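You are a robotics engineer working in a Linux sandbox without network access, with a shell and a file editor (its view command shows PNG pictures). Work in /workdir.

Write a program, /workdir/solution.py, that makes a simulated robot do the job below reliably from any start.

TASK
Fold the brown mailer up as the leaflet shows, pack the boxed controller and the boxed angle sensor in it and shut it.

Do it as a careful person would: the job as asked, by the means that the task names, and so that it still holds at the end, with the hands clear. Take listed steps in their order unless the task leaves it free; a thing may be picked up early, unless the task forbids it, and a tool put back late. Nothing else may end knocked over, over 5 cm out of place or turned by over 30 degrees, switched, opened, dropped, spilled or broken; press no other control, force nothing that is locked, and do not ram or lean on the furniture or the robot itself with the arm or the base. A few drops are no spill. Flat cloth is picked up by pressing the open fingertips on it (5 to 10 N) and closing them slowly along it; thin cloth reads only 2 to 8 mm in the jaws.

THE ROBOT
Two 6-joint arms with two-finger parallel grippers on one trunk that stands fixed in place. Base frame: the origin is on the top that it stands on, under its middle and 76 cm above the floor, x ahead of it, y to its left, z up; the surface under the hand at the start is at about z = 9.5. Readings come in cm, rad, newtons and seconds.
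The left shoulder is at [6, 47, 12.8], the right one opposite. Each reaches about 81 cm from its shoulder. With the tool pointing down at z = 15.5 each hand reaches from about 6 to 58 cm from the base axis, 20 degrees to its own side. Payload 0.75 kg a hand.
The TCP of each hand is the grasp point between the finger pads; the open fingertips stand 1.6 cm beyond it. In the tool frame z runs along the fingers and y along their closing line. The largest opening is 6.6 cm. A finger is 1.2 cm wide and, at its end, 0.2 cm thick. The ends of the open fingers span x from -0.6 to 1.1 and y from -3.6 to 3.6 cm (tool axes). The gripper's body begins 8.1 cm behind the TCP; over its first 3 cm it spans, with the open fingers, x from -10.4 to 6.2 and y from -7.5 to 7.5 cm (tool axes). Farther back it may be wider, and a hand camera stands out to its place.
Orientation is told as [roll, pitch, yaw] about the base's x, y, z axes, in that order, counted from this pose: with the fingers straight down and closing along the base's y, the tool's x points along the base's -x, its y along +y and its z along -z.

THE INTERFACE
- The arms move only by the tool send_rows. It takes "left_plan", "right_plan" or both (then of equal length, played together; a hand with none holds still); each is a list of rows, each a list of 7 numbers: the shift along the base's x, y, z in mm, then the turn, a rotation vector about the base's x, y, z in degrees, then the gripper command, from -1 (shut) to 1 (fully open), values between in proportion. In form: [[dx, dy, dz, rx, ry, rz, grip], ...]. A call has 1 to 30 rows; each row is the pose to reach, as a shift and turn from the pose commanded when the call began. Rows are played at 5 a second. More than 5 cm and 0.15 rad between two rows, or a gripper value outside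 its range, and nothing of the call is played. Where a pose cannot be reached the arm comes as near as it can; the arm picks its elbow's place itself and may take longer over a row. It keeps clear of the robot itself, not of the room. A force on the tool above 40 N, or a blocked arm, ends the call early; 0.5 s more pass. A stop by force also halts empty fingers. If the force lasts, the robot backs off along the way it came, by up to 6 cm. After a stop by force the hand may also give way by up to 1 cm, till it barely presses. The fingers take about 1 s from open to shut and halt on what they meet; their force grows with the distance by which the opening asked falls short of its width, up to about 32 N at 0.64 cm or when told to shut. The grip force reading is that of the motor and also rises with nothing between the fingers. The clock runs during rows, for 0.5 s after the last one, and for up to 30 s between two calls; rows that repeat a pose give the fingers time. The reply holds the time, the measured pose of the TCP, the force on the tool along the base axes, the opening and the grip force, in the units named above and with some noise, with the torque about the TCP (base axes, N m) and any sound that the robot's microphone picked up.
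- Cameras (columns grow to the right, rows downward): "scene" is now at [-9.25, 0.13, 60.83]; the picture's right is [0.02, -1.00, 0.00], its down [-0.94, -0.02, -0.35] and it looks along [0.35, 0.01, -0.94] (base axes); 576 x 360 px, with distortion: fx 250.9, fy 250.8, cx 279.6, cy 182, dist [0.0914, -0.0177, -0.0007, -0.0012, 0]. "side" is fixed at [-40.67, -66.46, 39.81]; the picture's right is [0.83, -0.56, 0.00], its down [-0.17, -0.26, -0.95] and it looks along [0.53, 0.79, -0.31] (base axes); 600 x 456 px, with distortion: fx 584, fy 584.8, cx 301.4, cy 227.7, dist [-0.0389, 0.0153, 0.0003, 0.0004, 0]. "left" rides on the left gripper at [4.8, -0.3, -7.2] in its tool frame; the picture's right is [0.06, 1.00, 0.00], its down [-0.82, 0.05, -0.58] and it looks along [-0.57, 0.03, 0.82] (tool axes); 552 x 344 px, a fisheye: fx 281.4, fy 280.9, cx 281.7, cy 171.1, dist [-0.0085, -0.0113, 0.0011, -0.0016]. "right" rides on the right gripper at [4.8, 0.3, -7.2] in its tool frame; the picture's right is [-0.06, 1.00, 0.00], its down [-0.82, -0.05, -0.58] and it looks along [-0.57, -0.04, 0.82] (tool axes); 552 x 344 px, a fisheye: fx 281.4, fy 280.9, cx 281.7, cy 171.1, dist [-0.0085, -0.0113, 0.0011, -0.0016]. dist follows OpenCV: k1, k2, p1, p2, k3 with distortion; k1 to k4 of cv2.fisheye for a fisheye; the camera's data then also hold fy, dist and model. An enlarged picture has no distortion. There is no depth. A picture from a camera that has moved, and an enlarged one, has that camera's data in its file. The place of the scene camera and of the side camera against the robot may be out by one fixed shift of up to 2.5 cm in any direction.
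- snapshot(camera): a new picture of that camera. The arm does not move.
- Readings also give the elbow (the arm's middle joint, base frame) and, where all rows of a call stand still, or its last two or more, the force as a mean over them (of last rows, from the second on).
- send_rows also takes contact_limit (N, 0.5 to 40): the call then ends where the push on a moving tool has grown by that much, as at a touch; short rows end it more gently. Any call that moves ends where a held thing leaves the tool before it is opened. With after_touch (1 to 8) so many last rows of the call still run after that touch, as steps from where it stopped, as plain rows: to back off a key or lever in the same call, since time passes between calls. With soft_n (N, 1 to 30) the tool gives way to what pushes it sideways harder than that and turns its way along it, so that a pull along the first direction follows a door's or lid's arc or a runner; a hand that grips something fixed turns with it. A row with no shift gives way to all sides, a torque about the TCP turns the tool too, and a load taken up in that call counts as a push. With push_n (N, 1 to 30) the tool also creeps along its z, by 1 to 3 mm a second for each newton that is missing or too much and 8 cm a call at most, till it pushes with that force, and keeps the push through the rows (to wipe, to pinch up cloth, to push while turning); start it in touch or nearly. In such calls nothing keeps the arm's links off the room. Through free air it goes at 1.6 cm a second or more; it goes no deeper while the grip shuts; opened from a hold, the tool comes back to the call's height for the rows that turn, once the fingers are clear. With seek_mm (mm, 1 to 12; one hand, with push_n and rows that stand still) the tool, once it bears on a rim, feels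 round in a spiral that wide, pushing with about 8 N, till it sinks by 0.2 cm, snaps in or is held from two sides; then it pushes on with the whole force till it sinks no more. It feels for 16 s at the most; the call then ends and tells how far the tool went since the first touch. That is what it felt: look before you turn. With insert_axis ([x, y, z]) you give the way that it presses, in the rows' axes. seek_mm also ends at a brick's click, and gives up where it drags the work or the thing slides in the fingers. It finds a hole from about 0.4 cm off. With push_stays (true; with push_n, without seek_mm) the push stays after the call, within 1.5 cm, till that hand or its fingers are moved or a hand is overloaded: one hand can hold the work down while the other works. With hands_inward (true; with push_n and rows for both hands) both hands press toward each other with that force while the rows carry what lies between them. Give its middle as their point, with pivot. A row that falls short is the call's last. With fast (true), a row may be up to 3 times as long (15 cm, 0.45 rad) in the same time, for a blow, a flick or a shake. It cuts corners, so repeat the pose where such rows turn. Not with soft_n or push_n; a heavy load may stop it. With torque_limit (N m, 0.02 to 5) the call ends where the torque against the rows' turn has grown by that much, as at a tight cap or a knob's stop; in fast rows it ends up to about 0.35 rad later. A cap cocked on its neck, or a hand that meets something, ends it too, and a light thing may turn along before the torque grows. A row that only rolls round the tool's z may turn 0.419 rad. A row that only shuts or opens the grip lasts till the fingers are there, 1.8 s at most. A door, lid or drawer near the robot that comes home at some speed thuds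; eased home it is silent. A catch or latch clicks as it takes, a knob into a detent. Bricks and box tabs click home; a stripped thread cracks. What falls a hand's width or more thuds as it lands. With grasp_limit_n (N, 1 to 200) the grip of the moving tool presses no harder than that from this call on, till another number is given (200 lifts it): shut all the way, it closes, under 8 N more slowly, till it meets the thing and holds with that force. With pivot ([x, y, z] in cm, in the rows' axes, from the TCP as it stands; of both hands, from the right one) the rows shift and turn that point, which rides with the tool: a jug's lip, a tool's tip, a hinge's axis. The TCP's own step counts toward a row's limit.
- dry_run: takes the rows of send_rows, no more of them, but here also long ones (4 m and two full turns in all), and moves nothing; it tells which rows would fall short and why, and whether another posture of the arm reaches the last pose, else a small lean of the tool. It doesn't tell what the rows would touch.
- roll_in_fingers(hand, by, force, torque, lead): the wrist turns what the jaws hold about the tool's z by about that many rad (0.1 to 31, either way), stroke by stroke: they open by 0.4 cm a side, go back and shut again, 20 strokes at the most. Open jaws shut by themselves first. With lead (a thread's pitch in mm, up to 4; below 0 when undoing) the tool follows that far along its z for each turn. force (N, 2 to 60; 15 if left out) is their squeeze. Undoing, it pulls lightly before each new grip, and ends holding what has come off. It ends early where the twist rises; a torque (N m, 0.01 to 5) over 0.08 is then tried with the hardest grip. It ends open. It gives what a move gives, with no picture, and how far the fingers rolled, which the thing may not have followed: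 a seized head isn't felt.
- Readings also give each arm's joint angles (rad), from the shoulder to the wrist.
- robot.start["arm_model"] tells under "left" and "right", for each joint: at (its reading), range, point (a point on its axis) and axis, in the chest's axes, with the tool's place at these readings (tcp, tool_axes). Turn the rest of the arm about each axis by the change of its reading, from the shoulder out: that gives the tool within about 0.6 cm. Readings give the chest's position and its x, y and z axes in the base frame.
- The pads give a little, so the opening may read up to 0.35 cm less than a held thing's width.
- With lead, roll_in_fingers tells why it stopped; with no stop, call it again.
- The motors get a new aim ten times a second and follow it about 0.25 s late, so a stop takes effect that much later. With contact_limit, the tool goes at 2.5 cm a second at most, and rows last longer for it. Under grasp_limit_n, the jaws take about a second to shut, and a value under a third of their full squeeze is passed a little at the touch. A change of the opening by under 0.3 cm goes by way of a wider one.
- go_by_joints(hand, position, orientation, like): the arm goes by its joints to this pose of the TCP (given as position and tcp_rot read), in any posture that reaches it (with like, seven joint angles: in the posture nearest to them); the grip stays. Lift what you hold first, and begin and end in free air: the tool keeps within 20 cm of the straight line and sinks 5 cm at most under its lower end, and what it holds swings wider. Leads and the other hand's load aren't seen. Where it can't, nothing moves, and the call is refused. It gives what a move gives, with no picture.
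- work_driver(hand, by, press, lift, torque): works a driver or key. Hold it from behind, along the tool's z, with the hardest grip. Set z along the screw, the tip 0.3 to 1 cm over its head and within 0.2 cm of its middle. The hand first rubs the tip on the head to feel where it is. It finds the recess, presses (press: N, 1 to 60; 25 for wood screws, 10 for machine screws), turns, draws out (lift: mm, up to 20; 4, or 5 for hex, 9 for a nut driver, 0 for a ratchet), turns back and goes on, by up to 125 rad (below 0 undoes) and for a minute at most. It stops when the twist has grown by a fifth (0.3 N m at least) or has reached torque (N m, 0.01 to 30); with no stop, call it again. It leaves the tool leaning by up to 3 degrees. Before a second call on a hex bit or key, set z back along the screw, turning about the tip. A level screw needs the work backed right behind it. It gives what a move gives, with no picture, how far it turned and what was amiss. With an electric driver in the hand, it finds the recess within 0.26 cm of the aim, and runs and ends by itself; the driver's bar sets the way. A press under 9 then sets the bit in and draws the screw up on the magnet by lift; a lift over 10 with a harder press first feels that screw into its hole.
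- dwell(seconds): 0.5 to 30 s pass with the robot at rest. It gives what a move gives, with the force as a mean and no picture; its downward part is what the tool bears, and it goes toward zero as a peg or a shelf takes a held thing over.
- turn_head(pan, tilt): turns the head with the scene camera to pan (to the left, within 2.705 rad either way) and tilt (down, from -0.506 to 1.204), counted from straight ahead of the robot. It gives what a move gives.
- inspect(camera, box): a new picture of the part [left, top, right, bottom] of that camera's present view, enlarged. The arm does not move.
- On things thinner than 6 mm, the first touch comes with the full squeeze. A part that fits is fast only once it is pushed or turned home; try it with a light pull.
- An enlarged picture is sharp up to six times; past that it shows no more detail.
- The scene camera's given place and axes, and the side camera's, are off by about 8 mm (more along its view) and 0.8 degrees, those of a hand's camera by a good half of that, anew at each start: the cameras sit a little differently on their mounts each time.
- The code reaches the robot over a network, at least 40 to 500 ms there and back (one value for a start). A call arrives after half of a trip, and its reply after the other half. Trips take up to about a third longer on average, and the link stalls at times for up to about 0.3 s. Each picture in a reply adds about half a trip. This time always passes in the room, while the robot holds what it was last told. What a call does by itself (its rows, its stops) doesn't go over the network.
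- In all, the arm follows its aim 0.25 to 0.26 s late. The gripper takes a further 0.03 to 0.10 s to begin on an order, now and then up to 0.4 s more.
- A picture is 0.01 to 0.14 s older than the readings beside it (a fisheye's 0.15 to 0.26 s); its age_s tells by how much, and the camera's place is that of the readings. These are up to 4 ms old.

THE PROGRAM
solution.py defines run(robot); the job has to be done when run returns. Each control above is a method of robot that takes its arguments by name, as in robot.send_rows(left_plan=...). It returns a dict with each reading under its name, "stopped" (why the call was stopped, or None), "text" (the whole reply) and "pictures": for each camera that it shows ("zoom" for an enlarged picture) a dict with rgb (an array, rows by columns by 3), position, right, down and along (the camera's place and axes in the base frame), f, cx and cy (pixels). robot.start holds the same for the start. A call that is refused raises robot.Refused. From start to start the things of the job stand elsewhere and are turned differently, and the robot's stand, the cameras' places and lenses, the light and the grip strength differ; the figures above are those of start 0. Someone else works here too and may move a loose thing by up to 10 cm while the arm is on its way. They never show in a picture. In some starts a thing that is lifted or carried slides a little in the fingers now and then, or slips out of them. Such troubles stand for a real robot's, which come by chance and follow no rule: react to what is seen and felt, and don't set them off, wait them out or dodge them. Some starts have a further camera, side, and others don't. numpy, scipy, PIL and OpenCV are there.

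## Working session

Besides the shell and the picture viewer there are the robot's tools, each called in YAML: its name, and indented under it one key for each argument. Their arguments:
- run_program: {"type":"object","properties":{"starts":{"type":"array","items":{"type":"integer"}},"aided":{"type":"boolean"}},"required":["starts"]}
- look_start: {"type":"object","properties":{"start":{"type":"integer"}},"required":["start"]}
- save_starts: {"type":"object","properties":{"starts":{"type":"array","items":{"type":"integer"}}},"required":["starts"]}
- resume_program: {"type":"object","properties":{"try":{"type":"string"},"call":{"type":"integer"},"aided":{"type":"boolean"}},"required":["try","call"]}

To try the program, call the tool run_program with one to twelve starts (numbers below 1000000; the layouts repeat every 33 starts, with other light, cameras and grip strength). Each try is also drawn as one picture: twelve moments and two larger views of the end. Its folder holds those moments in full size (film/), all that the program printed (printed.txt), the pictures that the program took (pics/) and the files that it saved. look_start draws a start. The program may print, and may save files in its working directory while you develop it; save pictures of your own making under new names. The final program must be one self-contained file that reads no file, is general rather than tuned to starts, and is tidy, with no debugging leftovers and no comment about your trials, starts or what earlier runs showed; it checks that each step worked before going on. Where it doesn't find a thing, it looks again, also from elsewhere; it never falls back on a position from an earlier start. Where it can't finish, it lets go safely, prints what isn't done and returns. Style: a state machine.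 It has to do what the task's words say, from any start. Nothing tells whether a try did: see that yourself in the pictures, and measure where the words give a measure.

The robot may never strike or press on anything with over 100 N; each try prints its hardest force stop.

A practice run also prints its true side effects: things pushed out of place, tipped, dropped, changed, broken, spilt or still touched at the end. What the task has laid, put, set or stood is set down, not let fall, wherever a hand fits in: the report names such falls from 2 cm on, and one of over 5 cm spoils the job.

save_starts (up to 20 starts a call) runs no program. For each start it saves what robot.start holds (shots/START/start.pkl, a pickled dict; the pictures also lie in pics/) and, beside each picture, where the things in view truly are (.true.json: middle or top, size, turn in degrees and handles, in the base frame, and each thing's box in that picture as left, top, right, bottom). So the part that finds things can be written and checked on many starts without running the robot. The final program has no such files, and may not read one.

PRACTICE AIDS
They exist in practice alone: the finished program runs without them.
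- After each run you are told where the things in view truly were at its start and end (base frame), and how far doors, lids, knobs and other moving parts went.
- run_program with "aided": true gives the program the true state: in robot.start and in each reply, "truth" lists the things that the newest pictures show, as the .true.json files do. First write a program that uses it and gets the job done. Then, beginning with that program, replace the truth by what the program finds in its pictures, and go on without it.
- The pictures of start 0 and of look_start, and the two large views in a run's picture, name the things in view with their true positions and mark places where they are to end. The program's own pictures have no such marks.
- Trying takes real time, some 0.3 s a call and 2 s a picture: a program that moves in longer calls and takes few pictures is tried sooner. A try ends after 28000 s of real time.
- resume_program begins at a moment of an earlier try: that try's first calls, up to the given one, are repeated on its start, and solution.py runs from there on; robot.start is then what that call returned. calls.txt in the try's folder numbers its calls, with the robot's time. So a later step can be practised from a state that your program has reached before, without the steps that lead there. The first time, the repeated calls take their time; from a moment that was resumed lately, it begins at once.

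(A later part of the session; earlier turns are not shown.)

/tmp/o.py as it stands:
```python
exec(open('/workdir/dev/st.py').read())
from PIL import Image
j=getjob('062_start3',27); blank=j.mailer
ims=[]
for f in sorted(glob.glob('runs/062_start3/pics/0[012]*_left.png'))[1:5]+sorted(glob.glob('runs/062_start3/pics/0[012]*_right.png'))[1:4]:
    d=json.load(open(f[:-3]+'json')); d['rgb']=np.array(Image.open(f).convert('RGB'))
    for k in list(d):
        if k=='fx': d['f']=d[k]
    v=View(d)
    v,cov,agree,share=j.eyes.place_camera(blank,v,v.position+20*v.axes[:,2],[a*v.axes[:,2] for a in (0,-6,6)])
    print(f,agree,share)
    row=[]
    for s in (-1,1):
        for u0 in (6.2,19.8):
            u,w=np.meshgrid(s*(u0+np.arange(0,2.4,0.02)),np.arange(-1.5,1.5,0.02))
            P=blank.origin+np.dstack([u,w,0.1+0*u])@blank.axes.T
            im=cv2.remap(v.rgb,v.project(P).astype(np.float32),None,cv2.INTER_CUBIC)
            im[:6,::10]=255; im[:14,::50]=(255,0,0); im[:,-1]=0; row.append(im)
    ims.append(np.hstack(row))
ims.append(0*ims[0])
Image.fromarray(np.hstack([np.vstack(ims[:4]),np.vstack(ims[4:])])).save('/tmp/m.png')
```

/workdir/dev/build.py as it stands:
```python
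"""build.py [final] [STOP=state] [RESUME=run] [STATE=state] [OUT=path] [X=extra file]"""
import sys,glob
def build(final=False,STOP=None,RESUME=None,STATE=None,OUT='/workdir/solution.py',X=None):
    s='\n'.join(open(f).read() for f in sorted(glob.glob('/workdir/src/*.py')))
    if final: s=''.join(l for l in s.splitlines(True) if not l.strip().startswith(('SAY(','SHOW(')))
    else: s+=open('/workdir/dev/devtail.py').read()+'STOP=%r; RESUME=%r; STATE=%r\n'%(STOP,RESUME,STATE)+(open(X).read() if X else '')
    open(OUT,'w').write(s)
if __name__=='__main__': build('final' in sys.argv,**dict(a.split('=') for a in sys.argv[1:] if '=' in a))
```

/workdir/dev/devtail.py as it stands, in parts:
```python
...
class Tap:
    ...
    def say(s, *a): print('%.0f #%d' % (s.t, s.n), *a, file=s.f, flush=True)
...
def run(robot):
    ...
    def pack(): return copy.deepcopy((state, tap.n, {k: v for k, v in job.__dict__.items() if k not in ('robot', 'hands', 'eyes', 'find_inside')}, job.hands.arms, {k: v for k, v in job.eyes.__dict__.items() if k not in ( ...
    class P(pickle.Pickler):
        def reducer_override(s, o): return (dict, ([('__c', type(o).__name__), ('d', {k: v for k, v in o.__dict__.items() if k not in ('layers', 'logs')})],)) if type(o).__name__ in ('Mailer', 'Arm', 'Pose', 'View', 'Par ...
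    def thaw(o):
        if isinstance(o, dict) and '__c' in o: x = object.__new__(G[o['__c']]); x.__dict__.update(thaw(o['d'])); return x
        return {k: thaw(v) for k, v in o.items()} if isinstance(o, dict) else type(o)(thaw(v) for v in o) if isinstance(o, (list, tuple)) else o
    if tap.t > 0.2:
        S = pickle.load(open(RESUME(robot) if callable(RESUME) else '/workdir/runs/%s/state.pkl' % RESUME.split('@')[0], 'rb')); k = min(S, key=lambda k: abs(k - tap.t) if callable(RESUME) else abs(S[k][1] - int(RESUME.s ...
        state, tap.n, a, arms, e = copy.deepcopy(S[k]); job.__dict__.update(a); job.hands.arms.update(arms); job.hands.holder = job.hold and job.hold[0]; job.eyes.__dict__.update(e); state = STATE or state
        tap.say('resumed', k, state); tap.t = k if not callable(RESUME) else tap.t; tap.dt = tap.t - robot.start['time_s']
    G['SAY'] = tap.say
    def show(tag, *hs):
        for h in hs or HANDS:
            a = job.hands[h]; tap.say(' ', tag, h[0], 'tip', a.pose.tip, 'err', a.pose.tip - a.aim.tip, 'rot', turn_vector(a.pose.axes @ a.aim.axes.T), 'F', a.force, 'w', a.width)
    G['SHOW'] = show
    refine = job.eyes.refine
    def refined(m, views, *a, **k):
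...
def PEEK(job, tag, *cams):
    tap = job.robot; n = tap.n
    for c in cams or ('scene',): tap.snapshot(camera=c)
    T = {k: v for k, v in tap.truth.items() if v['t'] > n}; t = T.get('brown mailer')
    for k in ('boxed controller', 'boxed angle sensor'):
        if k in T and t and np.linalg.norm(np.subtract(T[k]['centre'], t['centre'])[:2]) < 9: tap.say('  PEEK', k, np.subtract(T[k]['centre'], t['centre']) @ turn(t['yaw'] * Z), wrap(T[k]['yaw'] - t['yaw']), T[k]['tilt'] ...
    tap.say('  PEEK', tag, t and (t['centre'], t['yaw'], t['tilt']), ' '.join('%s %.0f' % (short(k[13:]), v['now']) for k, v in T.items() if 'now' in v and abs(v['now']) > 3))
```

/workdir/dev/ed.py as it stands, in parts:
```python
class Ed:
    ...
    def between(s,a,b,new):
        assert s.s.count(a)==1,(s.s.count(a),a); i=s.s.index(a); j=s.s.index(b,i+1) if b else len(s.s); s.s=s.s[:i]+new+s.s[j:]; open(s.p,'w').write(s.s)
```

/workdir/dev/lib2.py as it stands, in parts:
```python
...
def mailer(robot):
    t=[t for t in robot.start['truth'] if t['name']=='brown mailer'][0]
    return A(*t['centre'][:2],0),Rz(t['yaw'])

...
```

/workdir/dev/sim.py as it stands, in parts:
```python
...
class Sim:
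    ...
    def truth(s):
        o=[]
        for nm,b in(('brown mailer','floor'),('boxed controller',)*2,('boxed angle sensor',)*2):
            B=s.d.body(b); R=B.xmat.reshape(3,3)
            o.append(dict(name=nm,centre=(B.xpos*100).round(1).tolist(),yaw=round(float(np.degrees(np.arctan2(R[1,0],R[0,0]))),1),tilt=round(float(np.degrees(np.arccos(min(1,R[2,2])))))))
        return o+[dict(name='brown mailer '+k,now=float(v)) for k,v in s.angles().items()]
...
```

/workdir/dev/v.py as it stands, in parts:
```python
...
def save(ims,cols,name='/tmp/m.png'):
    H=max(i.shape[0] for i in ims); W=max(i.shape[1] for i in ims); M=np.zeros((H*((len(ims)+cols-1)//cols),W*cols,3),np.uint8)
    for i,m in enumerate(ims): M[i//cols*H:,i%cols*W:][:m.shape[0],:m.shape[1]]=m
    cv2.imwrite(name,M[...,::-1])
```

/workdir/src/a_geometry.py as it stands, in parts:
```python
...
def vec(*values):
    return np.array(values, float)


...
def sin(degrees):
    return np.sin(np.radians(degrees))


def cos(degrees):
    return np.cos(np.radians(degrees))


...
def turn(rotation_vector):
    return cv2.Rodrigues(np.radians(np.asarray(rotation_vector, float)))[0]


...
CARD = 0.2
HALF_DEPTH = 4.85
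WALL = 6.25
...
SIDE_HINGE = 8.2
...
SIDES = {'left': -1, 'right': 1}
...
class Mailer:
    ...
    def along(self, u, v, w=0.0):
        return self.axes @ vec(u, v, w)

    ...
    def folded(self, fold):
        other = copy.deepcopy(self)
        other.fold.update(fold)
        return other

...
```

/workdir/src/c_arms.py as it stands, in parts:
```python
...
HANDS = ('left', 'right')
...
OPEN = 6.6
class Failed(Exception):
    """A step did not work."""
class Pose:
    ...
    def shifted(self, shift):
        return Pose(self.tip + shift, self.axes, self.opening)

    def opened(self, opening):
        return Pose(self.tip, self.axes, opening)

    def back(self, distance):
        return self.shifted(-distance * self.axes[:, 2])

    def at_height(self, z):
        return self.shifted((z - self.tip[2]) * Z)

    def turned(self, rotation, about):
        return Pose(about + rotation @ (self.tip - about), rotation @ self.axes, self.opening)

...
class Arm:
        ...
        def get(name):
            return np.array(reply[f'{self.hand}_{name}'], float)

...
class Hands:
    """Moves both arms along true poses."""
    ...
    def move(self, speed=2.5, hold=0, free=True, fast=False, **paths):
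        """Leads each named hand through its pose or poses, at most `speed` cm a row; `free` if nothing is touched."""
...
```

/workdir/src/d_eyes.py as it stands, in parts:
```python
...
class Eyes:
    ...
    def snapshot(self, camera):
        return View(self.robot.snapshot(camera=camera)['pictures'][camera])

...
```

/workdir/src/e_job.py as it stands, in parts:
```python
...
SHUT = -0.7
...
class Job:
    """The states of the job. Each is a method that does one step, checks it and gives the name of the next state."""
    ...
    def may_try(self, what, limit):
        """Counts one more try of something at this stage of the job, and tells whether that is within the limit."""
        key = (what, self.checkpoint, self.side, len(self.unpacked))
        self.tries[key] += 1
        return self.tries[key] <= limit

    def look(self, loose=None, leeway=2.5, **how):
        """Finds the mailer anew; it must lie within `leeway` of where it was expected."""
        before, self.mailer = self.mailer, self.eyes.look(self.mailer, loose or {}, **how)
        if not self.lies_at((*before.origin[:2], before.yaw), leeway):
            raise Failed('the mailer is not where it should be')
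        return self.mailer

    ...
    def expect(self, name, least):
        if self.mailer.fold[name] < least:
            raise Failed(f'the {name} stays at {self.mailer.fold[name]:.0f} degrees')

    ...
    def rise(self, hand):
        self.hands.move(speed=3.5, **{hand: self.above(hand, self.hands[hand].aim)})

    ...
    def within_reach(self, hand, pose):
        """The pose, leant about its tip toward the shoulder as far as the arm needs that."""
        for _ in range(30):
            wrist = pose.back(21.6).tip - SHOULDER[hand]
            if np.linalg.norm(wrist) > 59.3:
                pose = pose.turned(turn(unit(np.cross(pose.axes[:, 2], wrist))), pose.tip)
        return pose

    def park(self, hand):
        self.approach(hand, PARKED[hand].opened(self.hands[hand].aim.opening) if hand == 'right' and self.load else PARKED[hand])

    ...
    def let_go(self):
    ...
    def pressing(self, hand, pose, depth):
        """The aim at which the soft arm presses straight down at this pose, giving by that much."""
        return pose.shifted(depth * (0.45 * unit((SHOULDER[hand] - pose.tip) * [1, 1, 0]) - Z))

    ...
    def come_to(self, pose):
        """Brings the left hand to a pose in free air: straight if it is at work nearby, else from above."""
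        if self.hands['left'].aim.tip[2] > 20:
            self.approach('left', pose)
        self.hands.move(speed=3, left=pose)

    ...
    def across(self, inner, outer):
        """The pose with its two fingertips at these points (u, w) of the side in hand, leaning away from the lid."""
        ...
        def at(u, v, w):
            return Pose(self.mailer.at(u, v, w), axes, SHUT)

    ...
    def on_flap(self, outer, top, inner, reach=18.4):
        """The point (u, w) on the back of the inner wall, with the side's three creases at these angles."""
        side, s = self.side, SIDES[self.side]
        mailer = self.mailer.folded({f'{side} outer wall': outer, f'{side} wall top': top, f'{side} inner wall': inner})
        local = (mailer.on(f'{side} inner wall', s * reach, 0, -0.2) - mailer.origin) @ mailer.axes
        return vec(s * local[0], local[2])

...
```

View /tmp/m.png

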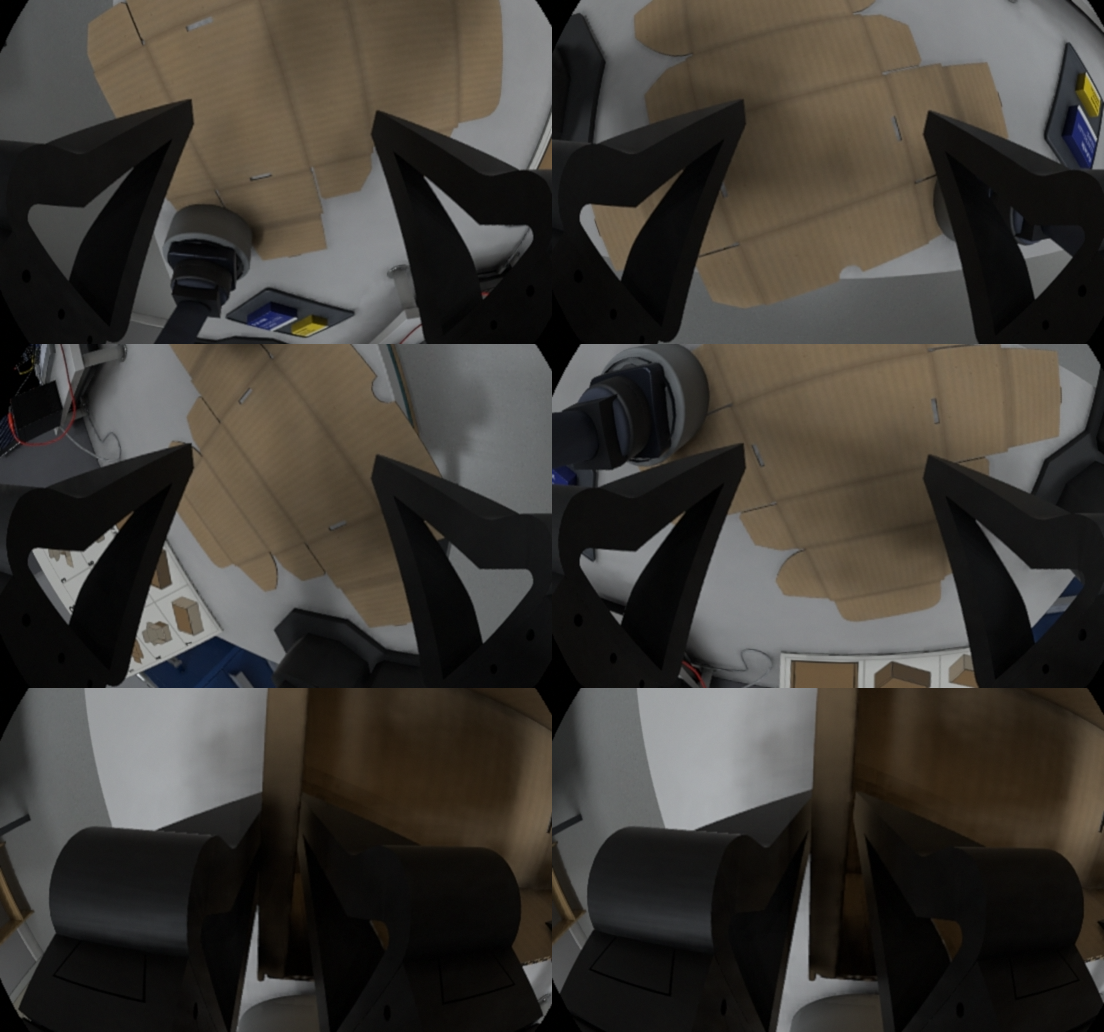

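```bash
cd /workdir && sed -i 's/ims.append(0\*ims\[0\])//; s/ims\[:4\]/ims[:3]/; s/ims\[4:\]/ims[3:]/' /tmp/o.py && python3 /tmp/o.py | tail -1
```

```text
runs/062_start3/pics/027_right.png 226 0.9456066945606695
```

View /tmp/m.png

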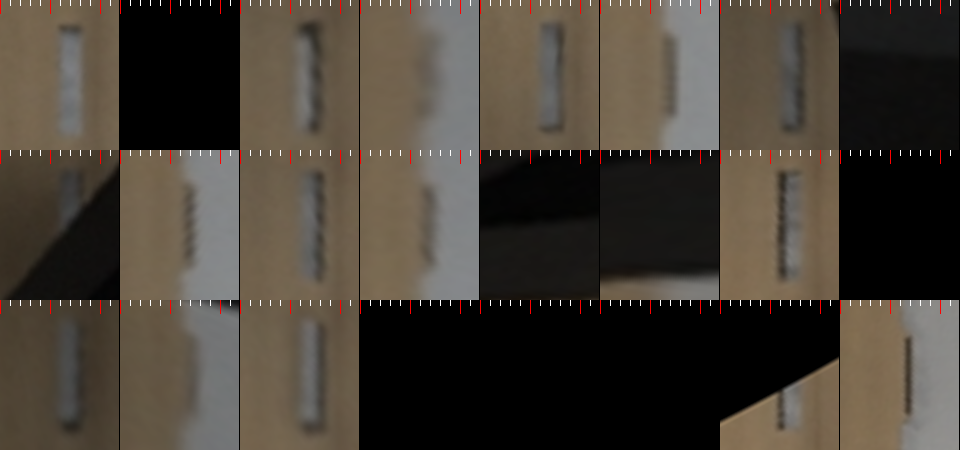

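```bash
cd /workdir && cat > /tmp/x1.py <<'E'
def exp(self):
    def P(tag): PEEK(self, tag, 'scene', 'left', 'right'); SHOW(tag, 'left')
    arm = self.hands['left']
    top = arm.aim.at_height(CARD / 2 + WALL + 0.1)
    over = top.shifted(1.5 * Z)
    self.hands.move(free=False, left=over); P('lifted')
    for a in (2, 2):
        self.hands.move(speed=0.5, free=False, hold=1, right=self.hands['right'].aim.turned(turn(a * self.mailer.along(1, 0)), self.mailer.at(0, -HALF_DEPTH, -1.1)))
        P('leant')
    for depth in (0.35, 0.6):
        self.hands.move(speed=0.5, free=False, hold=1, left=top.shifted(-depth * Z))
        P('pressed')
    return 'done'
Job.exp = exp
E
python3 dev/build.py RESUME=063_start3@161 STATE=exp X=/tmp/x1.py; tail -3 runs/063_start3/calls.txt
```

```text
159 313.1 s snapshot
160 313.4 s snapshot
161 313.8 s snapshot
```

resume_program:
  try: "063_start3"
  call: 161
  aided: true

```text
start 3: the program ran to its end; ended at 325 s after 20 calls; force stops 0; side effects: mailer front is still touched; mailer left roll is still touched; picture: runs/064_start3/film.png
truly, at the start (base frame, cm): brown mailer middle [2.7, 16.3, 0.1], turned -68.0 degrees; boxed controller middle [8.9, -21.3, 1.4], turned 60.0 degrees; brown mailer inside top [3.1, 16.5, 0.3], turned -68.0 degrees; boxed angle sensor middle [16.4, -25.6, 1.4], turned 60.0 degrees; red crocodile clip middle [40.9, -7.8, 20.3], turned -85.0 degrees; red battery lead middle [34.3, -5.0, 12.0]; lead battery middle [44.3, -8.1, 14.9], turned -85.0 degrees; red motor switch middle [28.8, -21.0, 11.8], turned to 12.0 degrees (shut -12.0, open 12.0); black battery lead middle [40.1, -22.7, 13.5]; black switch box middle [28.8, -21.0, 10.5], turned -90.0 degrees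; grey usb plug middle [47.6, -19.5, 11.7], turned 75.0 degrees; yellow lamp wire middle [49.4, -21.8, 13.5]; loose-ended white wire middle [40.4, -27.4, 12.0]; mailer leaflet middle [48.2, 32.0, 13.3], turned -84.0 degrees; blue controller board middle [46.9, -24.5, 14.4], turned 57.0 degrees; thin red wire middle [42.2, -27.9, 11.8]
truly, at the end (base frame, cm): brown mailer middle [9.2, 16.9, 0.1], turned -12.0 degrees; boxed controller middle [8.9, -21.3, 1.4], turned 60.0 degrees; brown mailer inside top [9.3, 17.3, 0.3], turned -12.0 degrees; boxed angle sensor middle [16.4, -25.6, 1.4], turned 60.0 degrees; brown mailer left wall top middle [1.4, 18.6, 6.5], turned to 73.0 degrees (shut 90.0, open 0.0); brown mailer right front ear middle [18.0, 9.9, 3.1], turned to 0.2 degrees (shut 90.0, open 0.0); brown mailer left front ear middle [0.8, 15.7, 3.2], turned to 89.4 degrees (shut 90.0, open 0.0); brown mailer left inner wall middle [1.8, 18.5, 3.5], turned to 104.7 degrees (shut 90.0, open 0.0); brown mailer left outer wall middle [1.2, 18.6, 3.3], turned to 89.6 degrees (shut 90.0, open 0.0); brown mailer front wall middle [8.2, 12.0, 3.2], turned to 86.3 degrees (shut 90.0, open 0.0); brown mailer left back ear middle [2.1, 21.5, 3.3], turned to 89.4 degrees (shut 90.0, open 0.0); brown mailer left lid wing middle [1.1, 24.5, 11.1], turned to 1.4 degrees (shut 90.0, open 0.0); brown mailer right outer wall middle [20.3, 14.6, 0.2], turned to 0.8 degrees (shut 90.0, open 0.0); brown mailer right wall top middle [23.7, 13.9, 0.2], turned to 0.0 degrees (shut 90.0, open 0.0); brown mailer lid middle [10.4, 22.6, 11.1], turned to 0.4 degrees (shut 90.0, open 0.0); brown mailer back wall middle [10.3, 22.0, 3.3], turned to 85.1 degrees (shut 90.0, open 0.0)
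truly, parts that move: red motor switch turns from -12 (shut) to 12 (open) degrees: 12 at the start, 12 to 12 on the way, 12 at the end; brown mailer left front ear turns from 90 (shut) to 0 (open) degrees: 89.8 at the start, 89.4 to 89.9 on the way, 89.4 at the end; brown mailer left inner wall turns from 90 (shut) to 0 (open) degrees: 48.7 at the start, 47.9 to 112.3 on the way, 104.7 at the end; brown mailer left outer wall turns from 90 (shut) to 0 (open) degrees: 90.3 at the start, 89.6 to 90.4 on the way, 89.6 at the end; brown mailer left wall top turns from 90 (shut) to 0 (open) degrees: 96.6 at the start, 67.7 to 96.8 on the way, 73 at the end; brown mailer right front ear turns from 90 (shut) to 0 (open) degrees: 0.2 at the start, 0.2 to 0.2 on the way, 0.2 at the end; brown mailer left back ear turns from 90 (shut) to 0 (open) degrees: 89.8 at the start, 89.4 to 89.9 on the way, 89.4 at the end; brown mailer front wall turns from 90 (shut) to 0 (open) degrees: 90.2 at the start, 86.3 to 91.2 on the way, 86.3 at the end
```

```bash
cd /workdir && cut -c1-230 runs/064_start3/log.txt | sed -E 's/\(\[[^)]*\)//'
```

```text
314 #0 TEXT ['taken']
314 #161 resumed 321.2 exp
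321 #161 STATE exp
322 #165   PEEK lifted  LWT 72 LIW 107 LFE 89 LOW 90 FW 90 LBE 89 RBE -20
322 #165   lifted l tip [ 1.77 17.26  7.86] err [ 0.18 -0.04 -0.09] rot [ 0.18 -0.24  0.01] F [ 0.2  0.4 -1.8] w 0.0
324 #169   PEEK leant  LWT 71 LIW 107 LFE 89 LOW 90 FW 88 LBE 89 RBE -20
324 #169   leant l tip [ 1.74 17.21  8.  ] err [ 0.15 -0.1   0.05] rot [ 0.07 -0.2   0.01] F [-0.1 -0.3 -1.4] w 0.0
327 #173   PEEK leant  LWT 71 LIW 106 LFE 89 LOW 90 FW 86 LBE 89 RBE -20
327 #173   leant l tip [ 1.75 17.13  8.07] err [ 0.16 -0.18  0.12] rot [-0.04 -0.18  0.01] F [ 0.   0.4 -1.6] w 0.0
330 #177   PEEK pressed  LWT 73 LIW 105 LFE 89 LOW 90 FW 86 LBE 89 BW 85
330 #177   pressed l tip [ 1.77 17.3   6.68] err [ 0.18 -0.01  0.58] rot [-0.43 -0.28  0.04] F [ 0.8  1.9 22. ] w 0.0
332 #181   PEEK pressed  LWT 73 LIW 105 LFE 89 LOW 90 FW 86 LBE 89 BW 85
332 #181   pressed l tip [ 1.77 17.28  6.66] err [ 0.18 -0.02  0.81] rot [-0.62 -0.11  0.06] F [ 0.2  2.  26.5] w 0.0
332 #181 END done cpu 30
```

```bash
cd /workdir && cat > /tmp/x1.py <<'E'
def exp(self):
    def pinch(u, w):
        return self.across((u, w), (SIDE_HINGE + 0.15, w + 0.08 * (SIDE_HINGE + 0.15 - u)))
    def P(tag): PEEK(self, tag, 'scene', 'left', 'right'); SHOW(tag, 'left')
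    arm = self.hands['left']
    top = arm.aim.at_height(CARD / 2 + WALL + 0.1)
    over = top.shifted(1.5 * Z)
    self.hands.move(free=False, left=[over, over.opened(3)])
    squeezed = pinch(7.7, 2.8).opened(0.55)
    self.hands.move(speed=1.2, free=False, left=[squeezed.opened(3), squeezed.opened(1.25)]); P('astride')
    for o in (0.9, 0.55):
        self.hands.move(speed=1.2, free=False, hold=2, left=squeezed.opened(o)); P(o)
    self.hands.move(speed=0.5, free=False, hold=1, left=self.pressing('left', squeezed, 1.5))
    P('dragged')
    return 'done'
Job.exp = exp
E
python3 dev/build.py RESUME=064_start3@181 STATE=exp X=/tmp/x1.py; tail -1 runs/064_start3/calls.txt
```

```text
181 325.2 s snapshot
```

resume_program:
  try: "064_start3"
  call: 181
  aided: true

```text
start 3: the program ran to its end; ended at 339 s after 17 calls; force stops 0; side effects: mailer front is still touched; mailer left side is still touched; mailer left inner is still touched; picture: runs/065_start3/film.png
truly, at the start (base frame, cm): brown mailer middle [2.7, 16.3, 0.1], turned -68.0 degrees; boxed controller middle [8.9, -21.3, 1.4], turned 60.0 degrees; brown mailer inside top [3.1, 16.5, 0.3], turned -68.0 degrees; boxed angle sensor middle [16.4, -25.6, 1.4], turned 60.0 degrees; red crocodile clip middle [40.9, -7.8, 20.3], turned -85.0 degrees; red battery lead middle [34.3, -5.0, 12.0]; lead battery middle [44.3, -8.1, 14.9], turned -85.0 degrees; red motor switch middle [28.8, -21.0, 11.8], turned to 12.0 degrees (shut -12.0, open 12.0); black battery lead middle [40.1, -22.7, 13.5]; black switch box middle [28.8, -21.0, 10.5], turned -90.0 degrees; grey usb plug middle [47.6, -19.5, 11.7], turned 75.0 degrees; yellow lamp wire middle [49.4, -21.8, 13.5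]; loose-ended white wire middle [40.4, -27.4, 12.0]; mailer leaflet middle [48.2, 32.0, 13.3], turned -84.0 degrees; blue controller board middle [46.9, -24.5, 14.4], turned 57.0 degrees; thin red wire middle [42.2, -27.9, 11.8]
truly, at the end (base frame, cm): brown mailer middle [8.9, 17.0, 0.1], turned -12.0 degrees; boxed controller middle [8.9, -21.3, 1.4], turned 60.0 degrees; brown mailer inside top [9.0, 17.3, 0.3], turned -12.0 degrees; boxed angle sensor middle [16.4, -25.6, 1.4], turned 60.0 degrees; brown mailer left inner wall middle [1.5, 18.5, 3.4], turned to 93.4 degrees (shut 90.0, open 0.0); brown mailer left outer wall middle [0.9, 18.6, 3.3], turned to 90.3 degrees (shut 90.0, open 0.0); brown mailer left wall top middle [1.2, 18.6, 6.4], turned to 87.0 degrees (shut 90.0, open 0.0); brown mailer right front ear middle [17.7, 9.9, 3.1], turned to 0.2 degrees (shut 90.0, open 0.0); brown mailer left back ear middle [1.8, 21.5, 3.3], turned to 89.9 degrees (shut 90.0, open 0.0); brown mailer front wall middle [7.9, 12.0, 3.2], turned to 86.2 degrees (shut 90.0, open 0.0); brown mailer right outer wall middle [20.0, 14.6, 0.2], turned to 0.7 degrees (shut 90.0, open 0.0); brown mailer left lid wing middle [0.8, 24.5, 11.1], turned to 1.3 degrees (shut 90.0, open 0.0); brown mailer back wall middle [10.0, 22.0, 3.3], turned to 85.0 degrees (shut 90.0, open 0.0); brown mailer right wall top middle [23.4, 13.9, 0.2], turned to 0.0 degrees (shut 90.0, open 0.0); brown mailer right back ear middle [19.8, 20.6, 3.0], turned to -20.5 degrees (shut 90.0, open 0.0); brown mailer right lid wing middle [19.4, 20.6, 11.1], turned to 0.3 degrees (shut 90.0, open 0.0)
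truly, parts that move: red motor switch turns from -12 (shut) to 12 (open) degrees: 12 at the start, 12 to 12 on the way, 12 at the end; brown mailer left wall top turns from 90 (shut) to 0 (open) degrees: 72.8 at the start, 71.4 to 87 on the way, 87 at the end; brown mailer right front ear turns from 90 (shut) to 0 (open) degrees: 0.2 at the start, 0.2 to 0.2 on the way, 0.2 at the end; brown mailer left inner wall turns from 90 (shut) to 0 (open) degrees: 105.5 at the start, 93.4 to 106.7 on the way, 93.4 at the end; brown mailer left outer wall turns from 90 (shut) to 0 (open) degrees: 89.7 at the start, 89.6 to 90.3 on the way, 90.3 at the end; brown mailer front wall turns from 90 (shut) to 0 (open) degrees: 90.5 at the start, 86.2 to 90.5 on the way, 86.2 at the end; brown mailer left back ear turns from 90 (shut) to 0 (open) degrees: 89.4 at the start, 89.4 to 89.9 on the way, 89.9 at the end; brown mailer left lid wing turns from 90 (shut) to 0 (open) degrees: 1.4 at the start, 1.3 to 1.4 on the way, 1.3 at the end
```

```bash
cd /workdir && cut -c1-230 runs/065_start3/log.txt | sed -E 's/\(\[[^)]*\)//'
```

```text
325 #0 TEXT ['taken']
325 #181 resumed 331.7 exp
332 #181 STATE exp
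337 #186   PEEK astride  LWT 72 LIW 106 LOW 90 FW 86 LBE 89 BW 85 RBE -20
337 #186   astride l tip [ 1.42 17.84  2.89] err [ 0.11  0.16 -0.03] rot [ 0.19 -0.13 -0.35] F [ 1.  -0.3  1.4] w 1.21
339 #190   PEEK 0.9  LWT 76 LIW 104 LOW 90 FW 86 LBE 89 BW 85 RBE -20
339 #190   0.9 l tip [ 1.4  17.85  2.84] err [ 0.1   0.16 -0.08] rot [ 0.16 -0.23 -0.38] F [ 0.2 -1.3  1.3] w 0.92
342 #194   PEEK 0.55  LWT 76 LIW 105 LOW 90 FW 86 LBE 90 BW 85 RBE -20
342 #194   0.55 l tip [ 1.44 17.89  2.74] err [ 0.14  0.21 -0.18] rot [ 0.25 -0.31 -0.22] F [1.5 1.1 2.2] w 0.77
345 #195 TEXT ['heard: click']
345 #198   PEEK dragged  LWT 87 LIW 94 LOW 90 FW 86 LBE 90 BW 85 RBE -20
345 #198   dragged l tip [ 1.48 17.89  2.5 ] err [ 0.07 -0.46  1.08] rot [-1.47 -0.08  0.16] F [ 0.7  0.8 27.5] w 0.77
345 #198 END done cpu 27
```

```bash
cd /workdir && cat > /tmp/e.py <<'E'
import sys; sys.path.insert(0,'dev')
from ed import Ed
e=Ed('src/e_job.py')
e.between('    def roll_side(self):',None,'''    def pinch(self, u, w):
        """One fingertip at (u, w) inside the mailer, and the other at the outer face of the upright side wall."""
        return self.across((u, w), (SIDE_HINGE + 0.15, w + 0.08 * (SIDE_HINGE + 0.15 - u)))

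    def roll_side(self):
        """One finger rolls the flap over the ears and leads its edge down, while the other backs the outer wall."""
        side, fold = self.side, self.mailer.fold
        first, curl = max(6, fold[f'{side} outer wall'] - 16), fold[f'{side} wall top'] + fold[f'{side} inner wall']

        def push(outer, top, inner, tilt, opening):
            point = self.on_flap(outer, max(top, curl - inner), inner)
            return self.across(point, point + opening * vec(cos(tilt), -sin(tilt)))

        def cup(outer):
            point = vec(SIDE_HINGE + 4.2 * cos(outer) + 0.15 * sin(outer), 4.2 * sin(outer) - 0.15 * cos(outer))
            return self.across(point + OPEN * vec(-cos(45), sin(45)), point)

        def straddle(inner, reach, height):
            return self.across(self.on_flap(90, 90, inner, reach), (SIDE_HINGE + 0.15, height))

        if curl < 50:
            raising = [push(angle, 0, 0, 45, 0.3) for angle in np.linspace(first, 82, 6)]
            rolling = [push(92, 5, 5, 45, 1.5), push(92, 30, 6, 45, 3), push(92, 55, 7, 42, 4.5), push(92, 80, 8, 36, 5.6)]
        else:
            raising, rolling = [cup(angle) for angle in np.linspace(first, 88, 6)], []
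        self.come_to(raising[0].shifted(self.mailer.along(SIDES[side] * 5.5 * cos(first), 0, 4.5 * sin(first))))
        self.hands.move(speed=1.5, left=raising[0])
        self.hands.move(speed=1, free=False, left=raising[1:])
        if side == 'left':
            upright = turn((fold['front wall'] - 89.5) * self.mailer.along(1, 0))
            pose = self.hands['right'].aim.turned(upright, self.mailer.at(0, -HALF_DEPTH, -1.1))
            self.hands.move(speed=0.5, free=False, right=self.within_reach('right', pose))
        self.hands.move(speed=1, free=False, left=rolling + [straddle(10, 18.4, 3.2)])
        if side == 'right':
            self.let_go()
            self.park('right')
        path = [straddle(25, 19, 3), straddle(40, 19.6, 2.4), straddle(55, 20, 1.7)]
        path += [self.pinch(*point) for point in ((5.2, 1.4), (5.8, 1.5), (6.3, 1.9), (6.8, 2.4), (7.3, 2.8))]
        self.hands.heard = ''
        self.hands.move(speed=1, free=False, left=path)
        parts = ('outer wall', 'wall top', 'inner wall', 'front ear', 'back ear')
        self.mailer = self.mailer.folded({'front wall': 87, **{f'{side} {part}': 90 for part in parts}})
        return 'lock_side'

    def lock_side(self):
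        """Squeezes the doubled wall and draws it down until its tab clicks into the floor, then presses it home."""
        arm, grip = self.hands['left'], self.pinch(7.7, 2.8)
        if arm.aim.tip[2] > 20:
            self.come_to(grip.opened(3.6).back(5.5))
            self.hands.move(speed=1, free=False, left=grip.opened(3.6))
        self.hands.move(speed=1, free=False, hold=2, left=grip.opened(0.55))
        SHOW('squeezed', 'left')
        thickness = arm.width
        if not 0.6 < thickness < 1.1:
            raise Failed(f'the {self.side} wall is not doubled')
        for squeeze in (0.23, 0.29, 0.18, 0.33):
            if 'click' in self.hands.heard:
                break
            firm = grip.opened(thickness - squeeze)
            self.hands.move(speed=1, free=False, hold=2, left=[grip.opened(1), firm])
            self.hands.move(speed=0.5, free=False, hold=1, left=self.pressing('left', firm, 1.5))
            SHOW('dragged', 'left')
            self.hands.move(free=False, left=[arm.pose.opened(firm.opening), arm.pose.opened(1)])
        top = arm.pose.opened(SHUT).at_height(CARD / 2 + WALL + 0.1).shifted(self.mailer.along(0, -0.6))
        over = top.shifted(1.5 * Z)
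        self.hands.move(speed=1.5, free=False, left=[arm.pose.opened(3), over.opened(3)])
        self.hands.move(hold=2, left=over)
        self.hands.move(speed=0.5, free=False, hold=2, left=top.shifted(-0.5 * Z))
        SHOW('pressed', 'left')
        self.hands.move(free=False, left=[over, over.back(4)])
        self.rise('left')
        if self.hold:
            self.let_go()
            self.park('right')
        return 'check_side'

    def check_side(self):
        self.look({f'{self.side} outer wall': 10, 'front wall': 9, 'back wall': 9})
        self.expect(f'{self.side} outer wall', 78)
        if 'click' not in self.hands.heard and self.may_try('lock', 2):
            return 'lock_side'
        if self.side == 'right':
            return 'turn_to_pack'
        self.side = 'right'
        self.hands.heard = ''
        return 'turn_to_side'
''')
e("""        return 'lock_side' if self.mailer.fold[f'{self.side} outer wall'] > 78""","""        return 'check_side' if self.mailer.fold[f'{self.side} outer wall'] > 78""")
e("""        pose = arm.aim.shifted(max(0, arm.pose.tip[2] - arm.aim.tip[2]) * Z)
        self.hands.holder = self.hold = None""","""        pose = self.within_reach(hand, arm.aim.shifted(max(0, arm.pose.tip[2] - arm.aim.tip[2]) * Z))
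        self.hands.holder = self.hold = None""")
e("""        self.hands.move(**{hand: [over(), pose().opened(3.6)]})""","""        self.hands.move(**{hand: over()})
        self.hands.move(speed=1.5, **{hand: pose().opened(3.6)})""")
E
python3 /tmp/e.py; cat dev/ed.py; python3 dev/build.py RESUME=062_start3@182 STOP=hold_for_side
```

```text
class Ed:
    def __init__(s,p='/workdir/src/e_job.py'): s.p=p; s.s=open(p).read()
    def __call__(s,a,b):
        assert s.s.count(a)==1,(s.s.count(a),a); s.s=s.s.replace(a,b); open(s.p,'w').write(s.s)
    def between(s,a,b,new):
        assert s.s.count(a)==1,(s.s.count(a),a); i=s.s.index(a); j=s.s.index(b,i+1) if b else len(s.s); s.s=s.s[:i]+new+s.s[j:]; open(s.p,'w').write(s.s)
```

resume_program:
  try: "062_start3"
  call: 182
  aided: true

```text
start 3: the program ran to its end; ended at 473 s after 47 calls; force stops 1, the hardest at 61 N; side effects: none; picture: runs/066_start3/film.png
truly, at the start (base frame, cm): brown mailer middle [2.7, 16.3, 0.1], turned -68.0 degrees; boxed controller middle [8.9, -21.3, 1.4], turned 60.0 degrees; brown mailer inside top [3.1, 16.5, 0.3], turned -68.0 degrees; boxed angle sensor middle [16.4, -25.6, 1.4], turned 60.0 degrees; red crocodile clip middle [40.9, -7.8, 20.3], turned -85.0 degrees; red battery lead middle [34.3, -5.0, 12.0]; lead battery middle [44.3, -8.1, 14.9], turned -85.0 degrees; red motor switch middle [28.8, -21.0, 11.8], turned to 12.0 degrees (shut -12.0, open 12.0); black battery lead middle [40.1, -22.7, 13.5]; black switch box middle [28.8, -21.0, 10.5], turned -90.0 degrees; grey usb plug middle [47.6, -19.5, 11.7], turned 75.0 degrees; yellow lamp wire middle [49.4, -21.8, 13.5]; loose-ended white wire middle [40.4, -27.4, 12.0]; mailer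 leaflet middle [48.2, 32.0, 13.3], turned -84.0 degrees; blue controller board middle [46.9, -24.5, 14.4], turned 57.0 degrees; thin red wire middle [42.2, -27.9, 11.8]
truly, at the end (base frame, cm): brown mailer middle [8.5, 15.0, 0.1], turned -14.0 degrees; boxed controller middle [8.9, -21.3, 1.4], turned 60.0 degrees; brown mailer inside top [8.6, 15.4, 0.3], turned -14.0 degrees; boxed angle sensor middle [16.4, -25.6, 1.4], turned 60.0 degrees; brown mailer tuck flap middle [10.0, 20.8, 18.6], turned to 0.7 degrees (shut 90.0, open 0.0); brown mailer right lid wing middle [19.1, 18.0, 11.1], turned to 0.3 degrees (shut 90.0, open 0.0); red motor switch middle [28.8, -21.0, 11.8], turned to 12.0 degrees (shut -12.0, open 12.0); brown mailer lid middle [9.9, 20.4, 11.1], turned to -0.1 degrees (shut 90.0, open 0.0); black switch box middle [28.8, -21.0, 10.5], turned -90.0 degrees; brown mailer left lid wing middle [0.7, 22.7, 11.1], turned to 1.3 degrees (shut 90.0, open 0.0); grey spares tray middle [12.5, -23.4, 0.5], turned 60.0 degrees; brown mailer right back ear middle [19.6, 18.2, 3.0], turned to -20.7 degrees (shut 90.0, open 0.0); red battery lead middle [34.3, -5.0, 12.0]; brown mailer back wall middle [9.8, 19.9, 3.3], turned to 86.4 degrees (shut 90.0, open 0.0); red supply lead middle [30.0, -35.0, 10.1]; red crocodile clip middle [40.9, -7.8, 20.3], turned -85.0 degrees
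truly, parts that move: red motor switch turns from -12 (shut) to 12 (open) degrees: 12 at the start, 12 to 12 on the way, 12 at the end; brown mailer left front ear turns from 90 (shut) to 0 (open) degrees: 89.8 at the start, 89.3 to 89.9 on the way, 89.3 at the end; brown mailer left inner wall turns from 90 (shut) to 0 (open) degrees: 48.7 at the start, 48.7 to 112.3 on the way, 94.3 at the end; brown mailer left outer wall turns from 90 (shut) to 0 (open) degrees: 90.3 at the start, 89.5 to 90.3 on the way, 89.5 at the end; brown mailer left wall top turns from 90 (shut) to 0 (open) degrees: 96.6 at the start, 67.7 to 96.6 on the way, 85 at the end; brown mailer right front ear turns from 90 (shut) to 0 (open) degrees: 0.2 at the start, 0.2 to 0.3 on the way, 0.2 at the end; brown mailer left back ear turns from 90 (shut) to 0 (open) degrees: 89.8 at the start, 89.4 to 89.8 on the way, 89.4 at the end; brown mailer front wall turns from 90 (shut) to 0 (open) degrees: 90.2 at the start, 80 to 91.2 on the way, 82.1 at the end
check_side: the mailer is not where it should be
EXC KeyError: ('bring', 'turn_to_side', 'right', 2) | 1830:run > 906:step > 1270:turn_to_side > 1114:bring > 915:may_try
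```

```bash
cd /workdir && cut -c1-230 runs/066_start3/log.txt | head -40
```

```text
388 #182 resumed 397.5 roll_side
398 #182 STATE roll_side
409 #188 STATE lock_side
411 #189   squeezed l tip [ 1.27 17.69  2.95] err [ 0.13 -0.1   0.02] rot [ 0.22 -0.36  0.97] F [ 0.8 -1.3  0.2] w 0.83
414 #191   dragged l tip [ 1.32 18.23  2.09] err [ 0.07 -0.23  0.66] rot [-0.3  -0.32  0.98] F [ 2.2  1.  26.1] w 0.79
419 #194 TEXT ['heard: click']
419 #194   dragged l tip [ 1.37 18.04  2.24] err [ 0.12 -0.42  0.81] rot [-0.93 -0.44  0.57] F [ 2.1 -1.9 26.1] w 0.81
427 #198   pressed l tip [ 1.29 17.46  6.56] err [-0.02  0.04  0.61] rot [-0.22 -0.38  0.14] F [ 0.6  4.6 24.4] w 0.0
438 #204 STATE check_side
438 #205   look 29 0.14 at [ 9.15 19.19  0.1 ] yaw -13.8 err [ 0.15 -1.31  0.  ] -12.8 tilt 0 FW 87/82 BW 96 LFE 90/89 LBE 90/89 LOW 80/90 LWT 90/85 LIW 90/94 RBE -22
438 #207   look 160 0.96 at [ 9.37 20.47  0.1 ] yaw -0.8 err [ 0.37 -0.03  0.  ] 0.2 tilt 0 FW 87/82 BW 85 LFE 90/89 LBE 90/89 LOW 91/90 LWT 90/85 LIW 90/94 RBE -22
438 #207 FAILED check_side the mailer is not where it should be
438 #207 STATE recover
453 #216   look 327 0.96 at [ 9.37 20.46  0.1 ] yaw -0.7 err [ 0.37 -0.04  0.  ] 0.3 tilt 0 FW 88 BW 85/86 LFE 90 LBE 90 LOW 93 LWT 90 LIW 90 RBE -21/-21
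453 #216   look 354 0.95 at [ 9.37 20.45  0.1 ] yaw -0.7 err [ 0.37 -0.05  0.  ] 0.3 tilt 0 FW 89 BW 85/86 LFE 90 LBE 90 LOW 90 LWT 90 LIW 95 RBE -21/-21
453 #216   look 360 0.97 at [ 9.37 20.45  0.1 ] yaw -0.7 err [ 0.37 -0.05  0.  ] 0.3 tilt 0 FW 83 BW 85/86 LFE 90 LBE 90 LOW 92 LWT 90 LIW 95 RBE -21/-21
453 #216 STATE turn_to_side
462 #219   look 275 0.87 at [ 9.37 20.45  0.1 ] yaw -0.7 err [ 0.37 -0.05  0.  ] 0.3 tilt 0 FW 83/82 BW 85/86 LFE 90 LBE 90 LOW 92 LWT 90/85 LIW 95/94 RBE -21
469 #222   hold l tip [12.27 15.19  3.14] err [-0.03  0.05 -0.18] rot [ 0.16  0.01 -0.06] F [ 0.3 -0.4  4.4] w 0.13
481 #228   look 360 0.98 at [ 8.83 15.04  0.1 ] yaw -14.5 err [0.33 0.04 0.  ] -0.5 tilt 0 FW 79 BW 85/86 LFE 90 LBE 90 LOW 92 LWT 90 LIW 95 RBE -21/-21
481 #228 STATE check_side
481 #229   look 360 0.97 at [ 8.83 15.04  0.1 ] yaw -14.5 err [0.33 0.04 0.  ] -0.5 tilt 0 FW 80 BW 85/86 LFE 90 LBE 90 LOW 93 LWT 90 LIW 95 RBE -21/-21
481 #229 STATE turn_to_side
481 #229 EXC KeyError: ('bring', 'turn_to_side', 'right', 2) | 1830:run > 906:step > 1270:turn_to_side > 1114:bring > 915:may_try
```

```bash
cd /workdir && sed -i 's/job.hands.holder = job.hold and job.hold\[0\];/job.hands.holder = job.hold and job.hold[0]; job.tries = collections.Counter(job.tries);/' dev/devtail.py; ls runs/066_start3/film; sed -n 196,206p runs/066_start3/calls.txt; cat dev/fr.py
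```

```text
00_289s.png
01_305s.png
02_321s.png
03_342s.png
04_363s.png
05_383s.png
06_383s.png
07_405s.png
08_426s.png
09_431s.png
10_456s.png
11_473s.png
196 413.8 s send_rows
197 416.0 s send_rows
198 418.0 s send_rows
199 419.3 s send_rows
200 420.9 s send_rows
201 424.1 s send_rows
202 425.2 s send_rows
203 426.3 s send_rows
204 428.7 s send_rows
205 429.0 s inspect
206 431.3 s snapshot
"""fr.py N t1,t2,.. [az= el= at= scale= az2= el2= c=] : frames of the last replica run -> /tmp/m.png"""
import sys,pickle
sys.path.insert(0,'/workdir/dev')
from sim import *
n=int(sys.argv[1]); s=Sim(n); s.frames=pickle.load(open('/tmp/sim/%d/frames.pkl'%n,'rb'))
kw={k:eval(v) for k,v in (a.split('=') for a in sys.argv[3:])}; c=kw.pop('c',3); v2={k[:-1]:kw.pop(k) for k in list(kw) if k.endswith('2')}
T=eval(sys.argv[2]) if ':' not in sys.argv[2] else np.linspace(*map(float,sys.argv[2].split(':')[:2]),int(sys.argv[2].split(':')[2]))
s.film(np.atleast_1d(T),cols=c,views=(kw,dict(kw,**v2)) if v2 else (kw,))
```

```bash
cd /workdir && python3 - <<'E'
from PIL import Image
import glob
fs=sorted(glob.glob('runs/066_start3/film/*'))[7:10]
ims=[Image.open(f) for f in fs]; print(ims[0].size)
w,h=420,int(420*ims[0].size[1]/ims[0].size[0])
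im=Image.new('RGB',(3*w,h))
for i,x in enumerate(ims): im.paste(x.resize((w,h)),(w*i,0))
im.save('/tmp/m.png')
E
```

```text
(640, 400)
```

View /tmp/m.png

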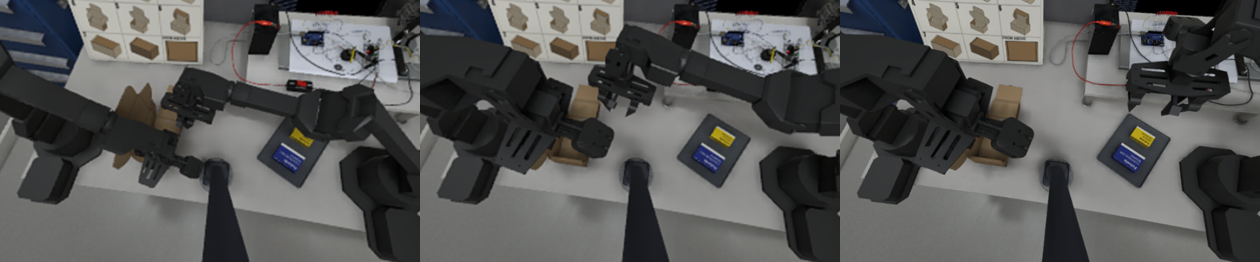

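```bash
cd /workdir && cat > dev/peekall.py <<'E'
_move = Hands.move
def _peeking(self, *a, **k):
    _move(self, *a, **k)
    tap = self.robot; n = tap.n; tap.snapshot(camera='scene'); t = tap.truth.get('brown mailer')
    tap.say('   moved', [(h[0], self[h].pose.tip, self[h].width) for h in HANDS if h in k], t and t['t'] > n and (t['centre'], t['yaw'], t['tilt']))
Hands.move = _peeking
E
python3 dev/build.py RESUME=066_start3@188 STOP=check_side X=dev/peekall.py
```

```text
(no output)
```

resume_program:
  try: "066_start3"
  call: 188
  aided: true

```text
start 3: the program ran to its end; ended at 442 s after 38 calls; force stops 0; side effects: none; picture: runs/067_start3/film.png
truly, at the start (base frame, cm): brown mailer middle [2.7, 16.3, 0.1], turned -68.0 degrees; boxed controller middle [8.9, -21.3, 1.4], turned 60.0 degrees; brown mailer inside top [3.1, 16.5, 0.3], turned -68.0 degrees; boxed angle sensor middle [16.4, -25.6, 1.4], turned 60.0 degrees; red crocodile clip middle [40.9, -7.8, 20.3], turned -85.0 degrees; red battery lead middle [34.3, -5.0, 12.0]; lead battery middle [44.3, -8.1, 14.9], turned -85.0 degrees; red motor switch middle [28.8, -21.0, 11.8], turned to 12.0 degrees (shut -12.0, open 12.0); black battery lead middle [40.1, -22.7, 13.5]; black switch box middle [28.8, -21.0, 10.5], turned -90.0 degrees; grey usb plug middle [47.6, -19.5, 11.7], turned 75.0 degrees; yellow lamp wire middle [49.4, -21.8, 13.5]; loose-ended white wire middle [40.4, -27.4, 12.0]; mailer leaflet middle [48.2, 32.0, 13.3], turned -84.0 degrees; blue controller board middle [46.9, -24.5, 14.4], turned 57.0 degrees; thin red wire middle [42.2, -27.9, 11.8]
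truly, at the end (base frame, cm): brown mailer middle [8.9, 20.5, 0.1], turned -2.0 degrees; boxed controller middle [8.9, -21.3, 1.4], turned 60.0 degrees; brown mailer inside top [9.0, 20.9, 0.3], turned -2.0 degrees; boxed angle sensor middle [16.4, -25.6, 1.4], turned 60.0 degrees; brown mailer tuck flap middle [9.1, 26.5, 18.6], turned to 0.7 degrees (shut 90.0, open 0.0); brown mailer left lid wing middle [-0.4, 26.2, 11.1], turned to 1.3 degrees (shut 90.0, open 0.0); brown mailer lid middle [9.1, 26.0, 11.1], turned to -0.0 degrees (shut 90.0, open 0.0); red motor switch middle [28.8, -21.0, 11.8], turned to 12.0 degrees (shut -12.0, open 12.0); brown mailer left wall top middle [1.0, 20.7, 6.4], turned to 88.9 degrees (shut 90.0, open 0.0); black switch box middle [28.8, -21.0, 10.5], turned -90.0 degrees; brown mailer left front ear middle [0.9, 17.6, 3.3], turned to 89.3 degrees (shut 90.0, open 0.0); brown mailer left inner wall middle [1.3, 20.7, 3.3], turned to 90.4 degrees (shut 90.0, open 0.0); brown mailer left outer wall middle [0.7, 20.7, 3.3], turned to 89.5 degrees (shut 90.0, open 0.0); brown mailer front wall middle [8.8, 15.2, 3.2], turned to 82.7 degrees (shut 90.0, open 0.0); grey spares tray middle [12.5, -23.4, 0.5], turned 60.0 degrees; brown mailer right lid wing middle [18.6, 25.8, 11.1], turned to 0.3 degrees (shut 90.0, open 0.0)
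truly, parts that move: red motor switch turns from -12 (shut) to 12 (open) degrees: 12 at the start, 12 to 12 on the way, 12 at the end; brown mailer right front ear turns from 90 (shut) to 0 (open) degrees: 0.2 at the start, 0.2 to 0.3 on the way, 0.3 at the end; brown mailer front wall turns from 90 (shut) to 0 (open) degrees: 80.3 at the start, 80 to 84.3 on the way, 82.7 at the end; brown mailer right outer wall turns from 90 (shut) to 0 (open) degrees: 0 at the start, 0 to 2.7 on the way, 0 at the end; brown mailer left lid wing turns from 90 (shut) to 0 (open) degrees: 1.4 at the start, 1.3 to 1.4 on the way, 1.3 at the end; brown mailer right wall top turns from 90 (shut) to 0 (open) degrees: -0 at the start, -0 to 0.5 on the way, 0.5 at the end; brown mailer back wall turns from 90 (shut) to 0 (open) degrees: 86.7 at the start, 86.5 to 86.7 on the way, 86.5 at the end; brown mailer right back ear turns from 90 (shut) to 0 (open) degrees: -20.6 at the start, -20.8 to -20.6 on the way, -20.8 at the end
```

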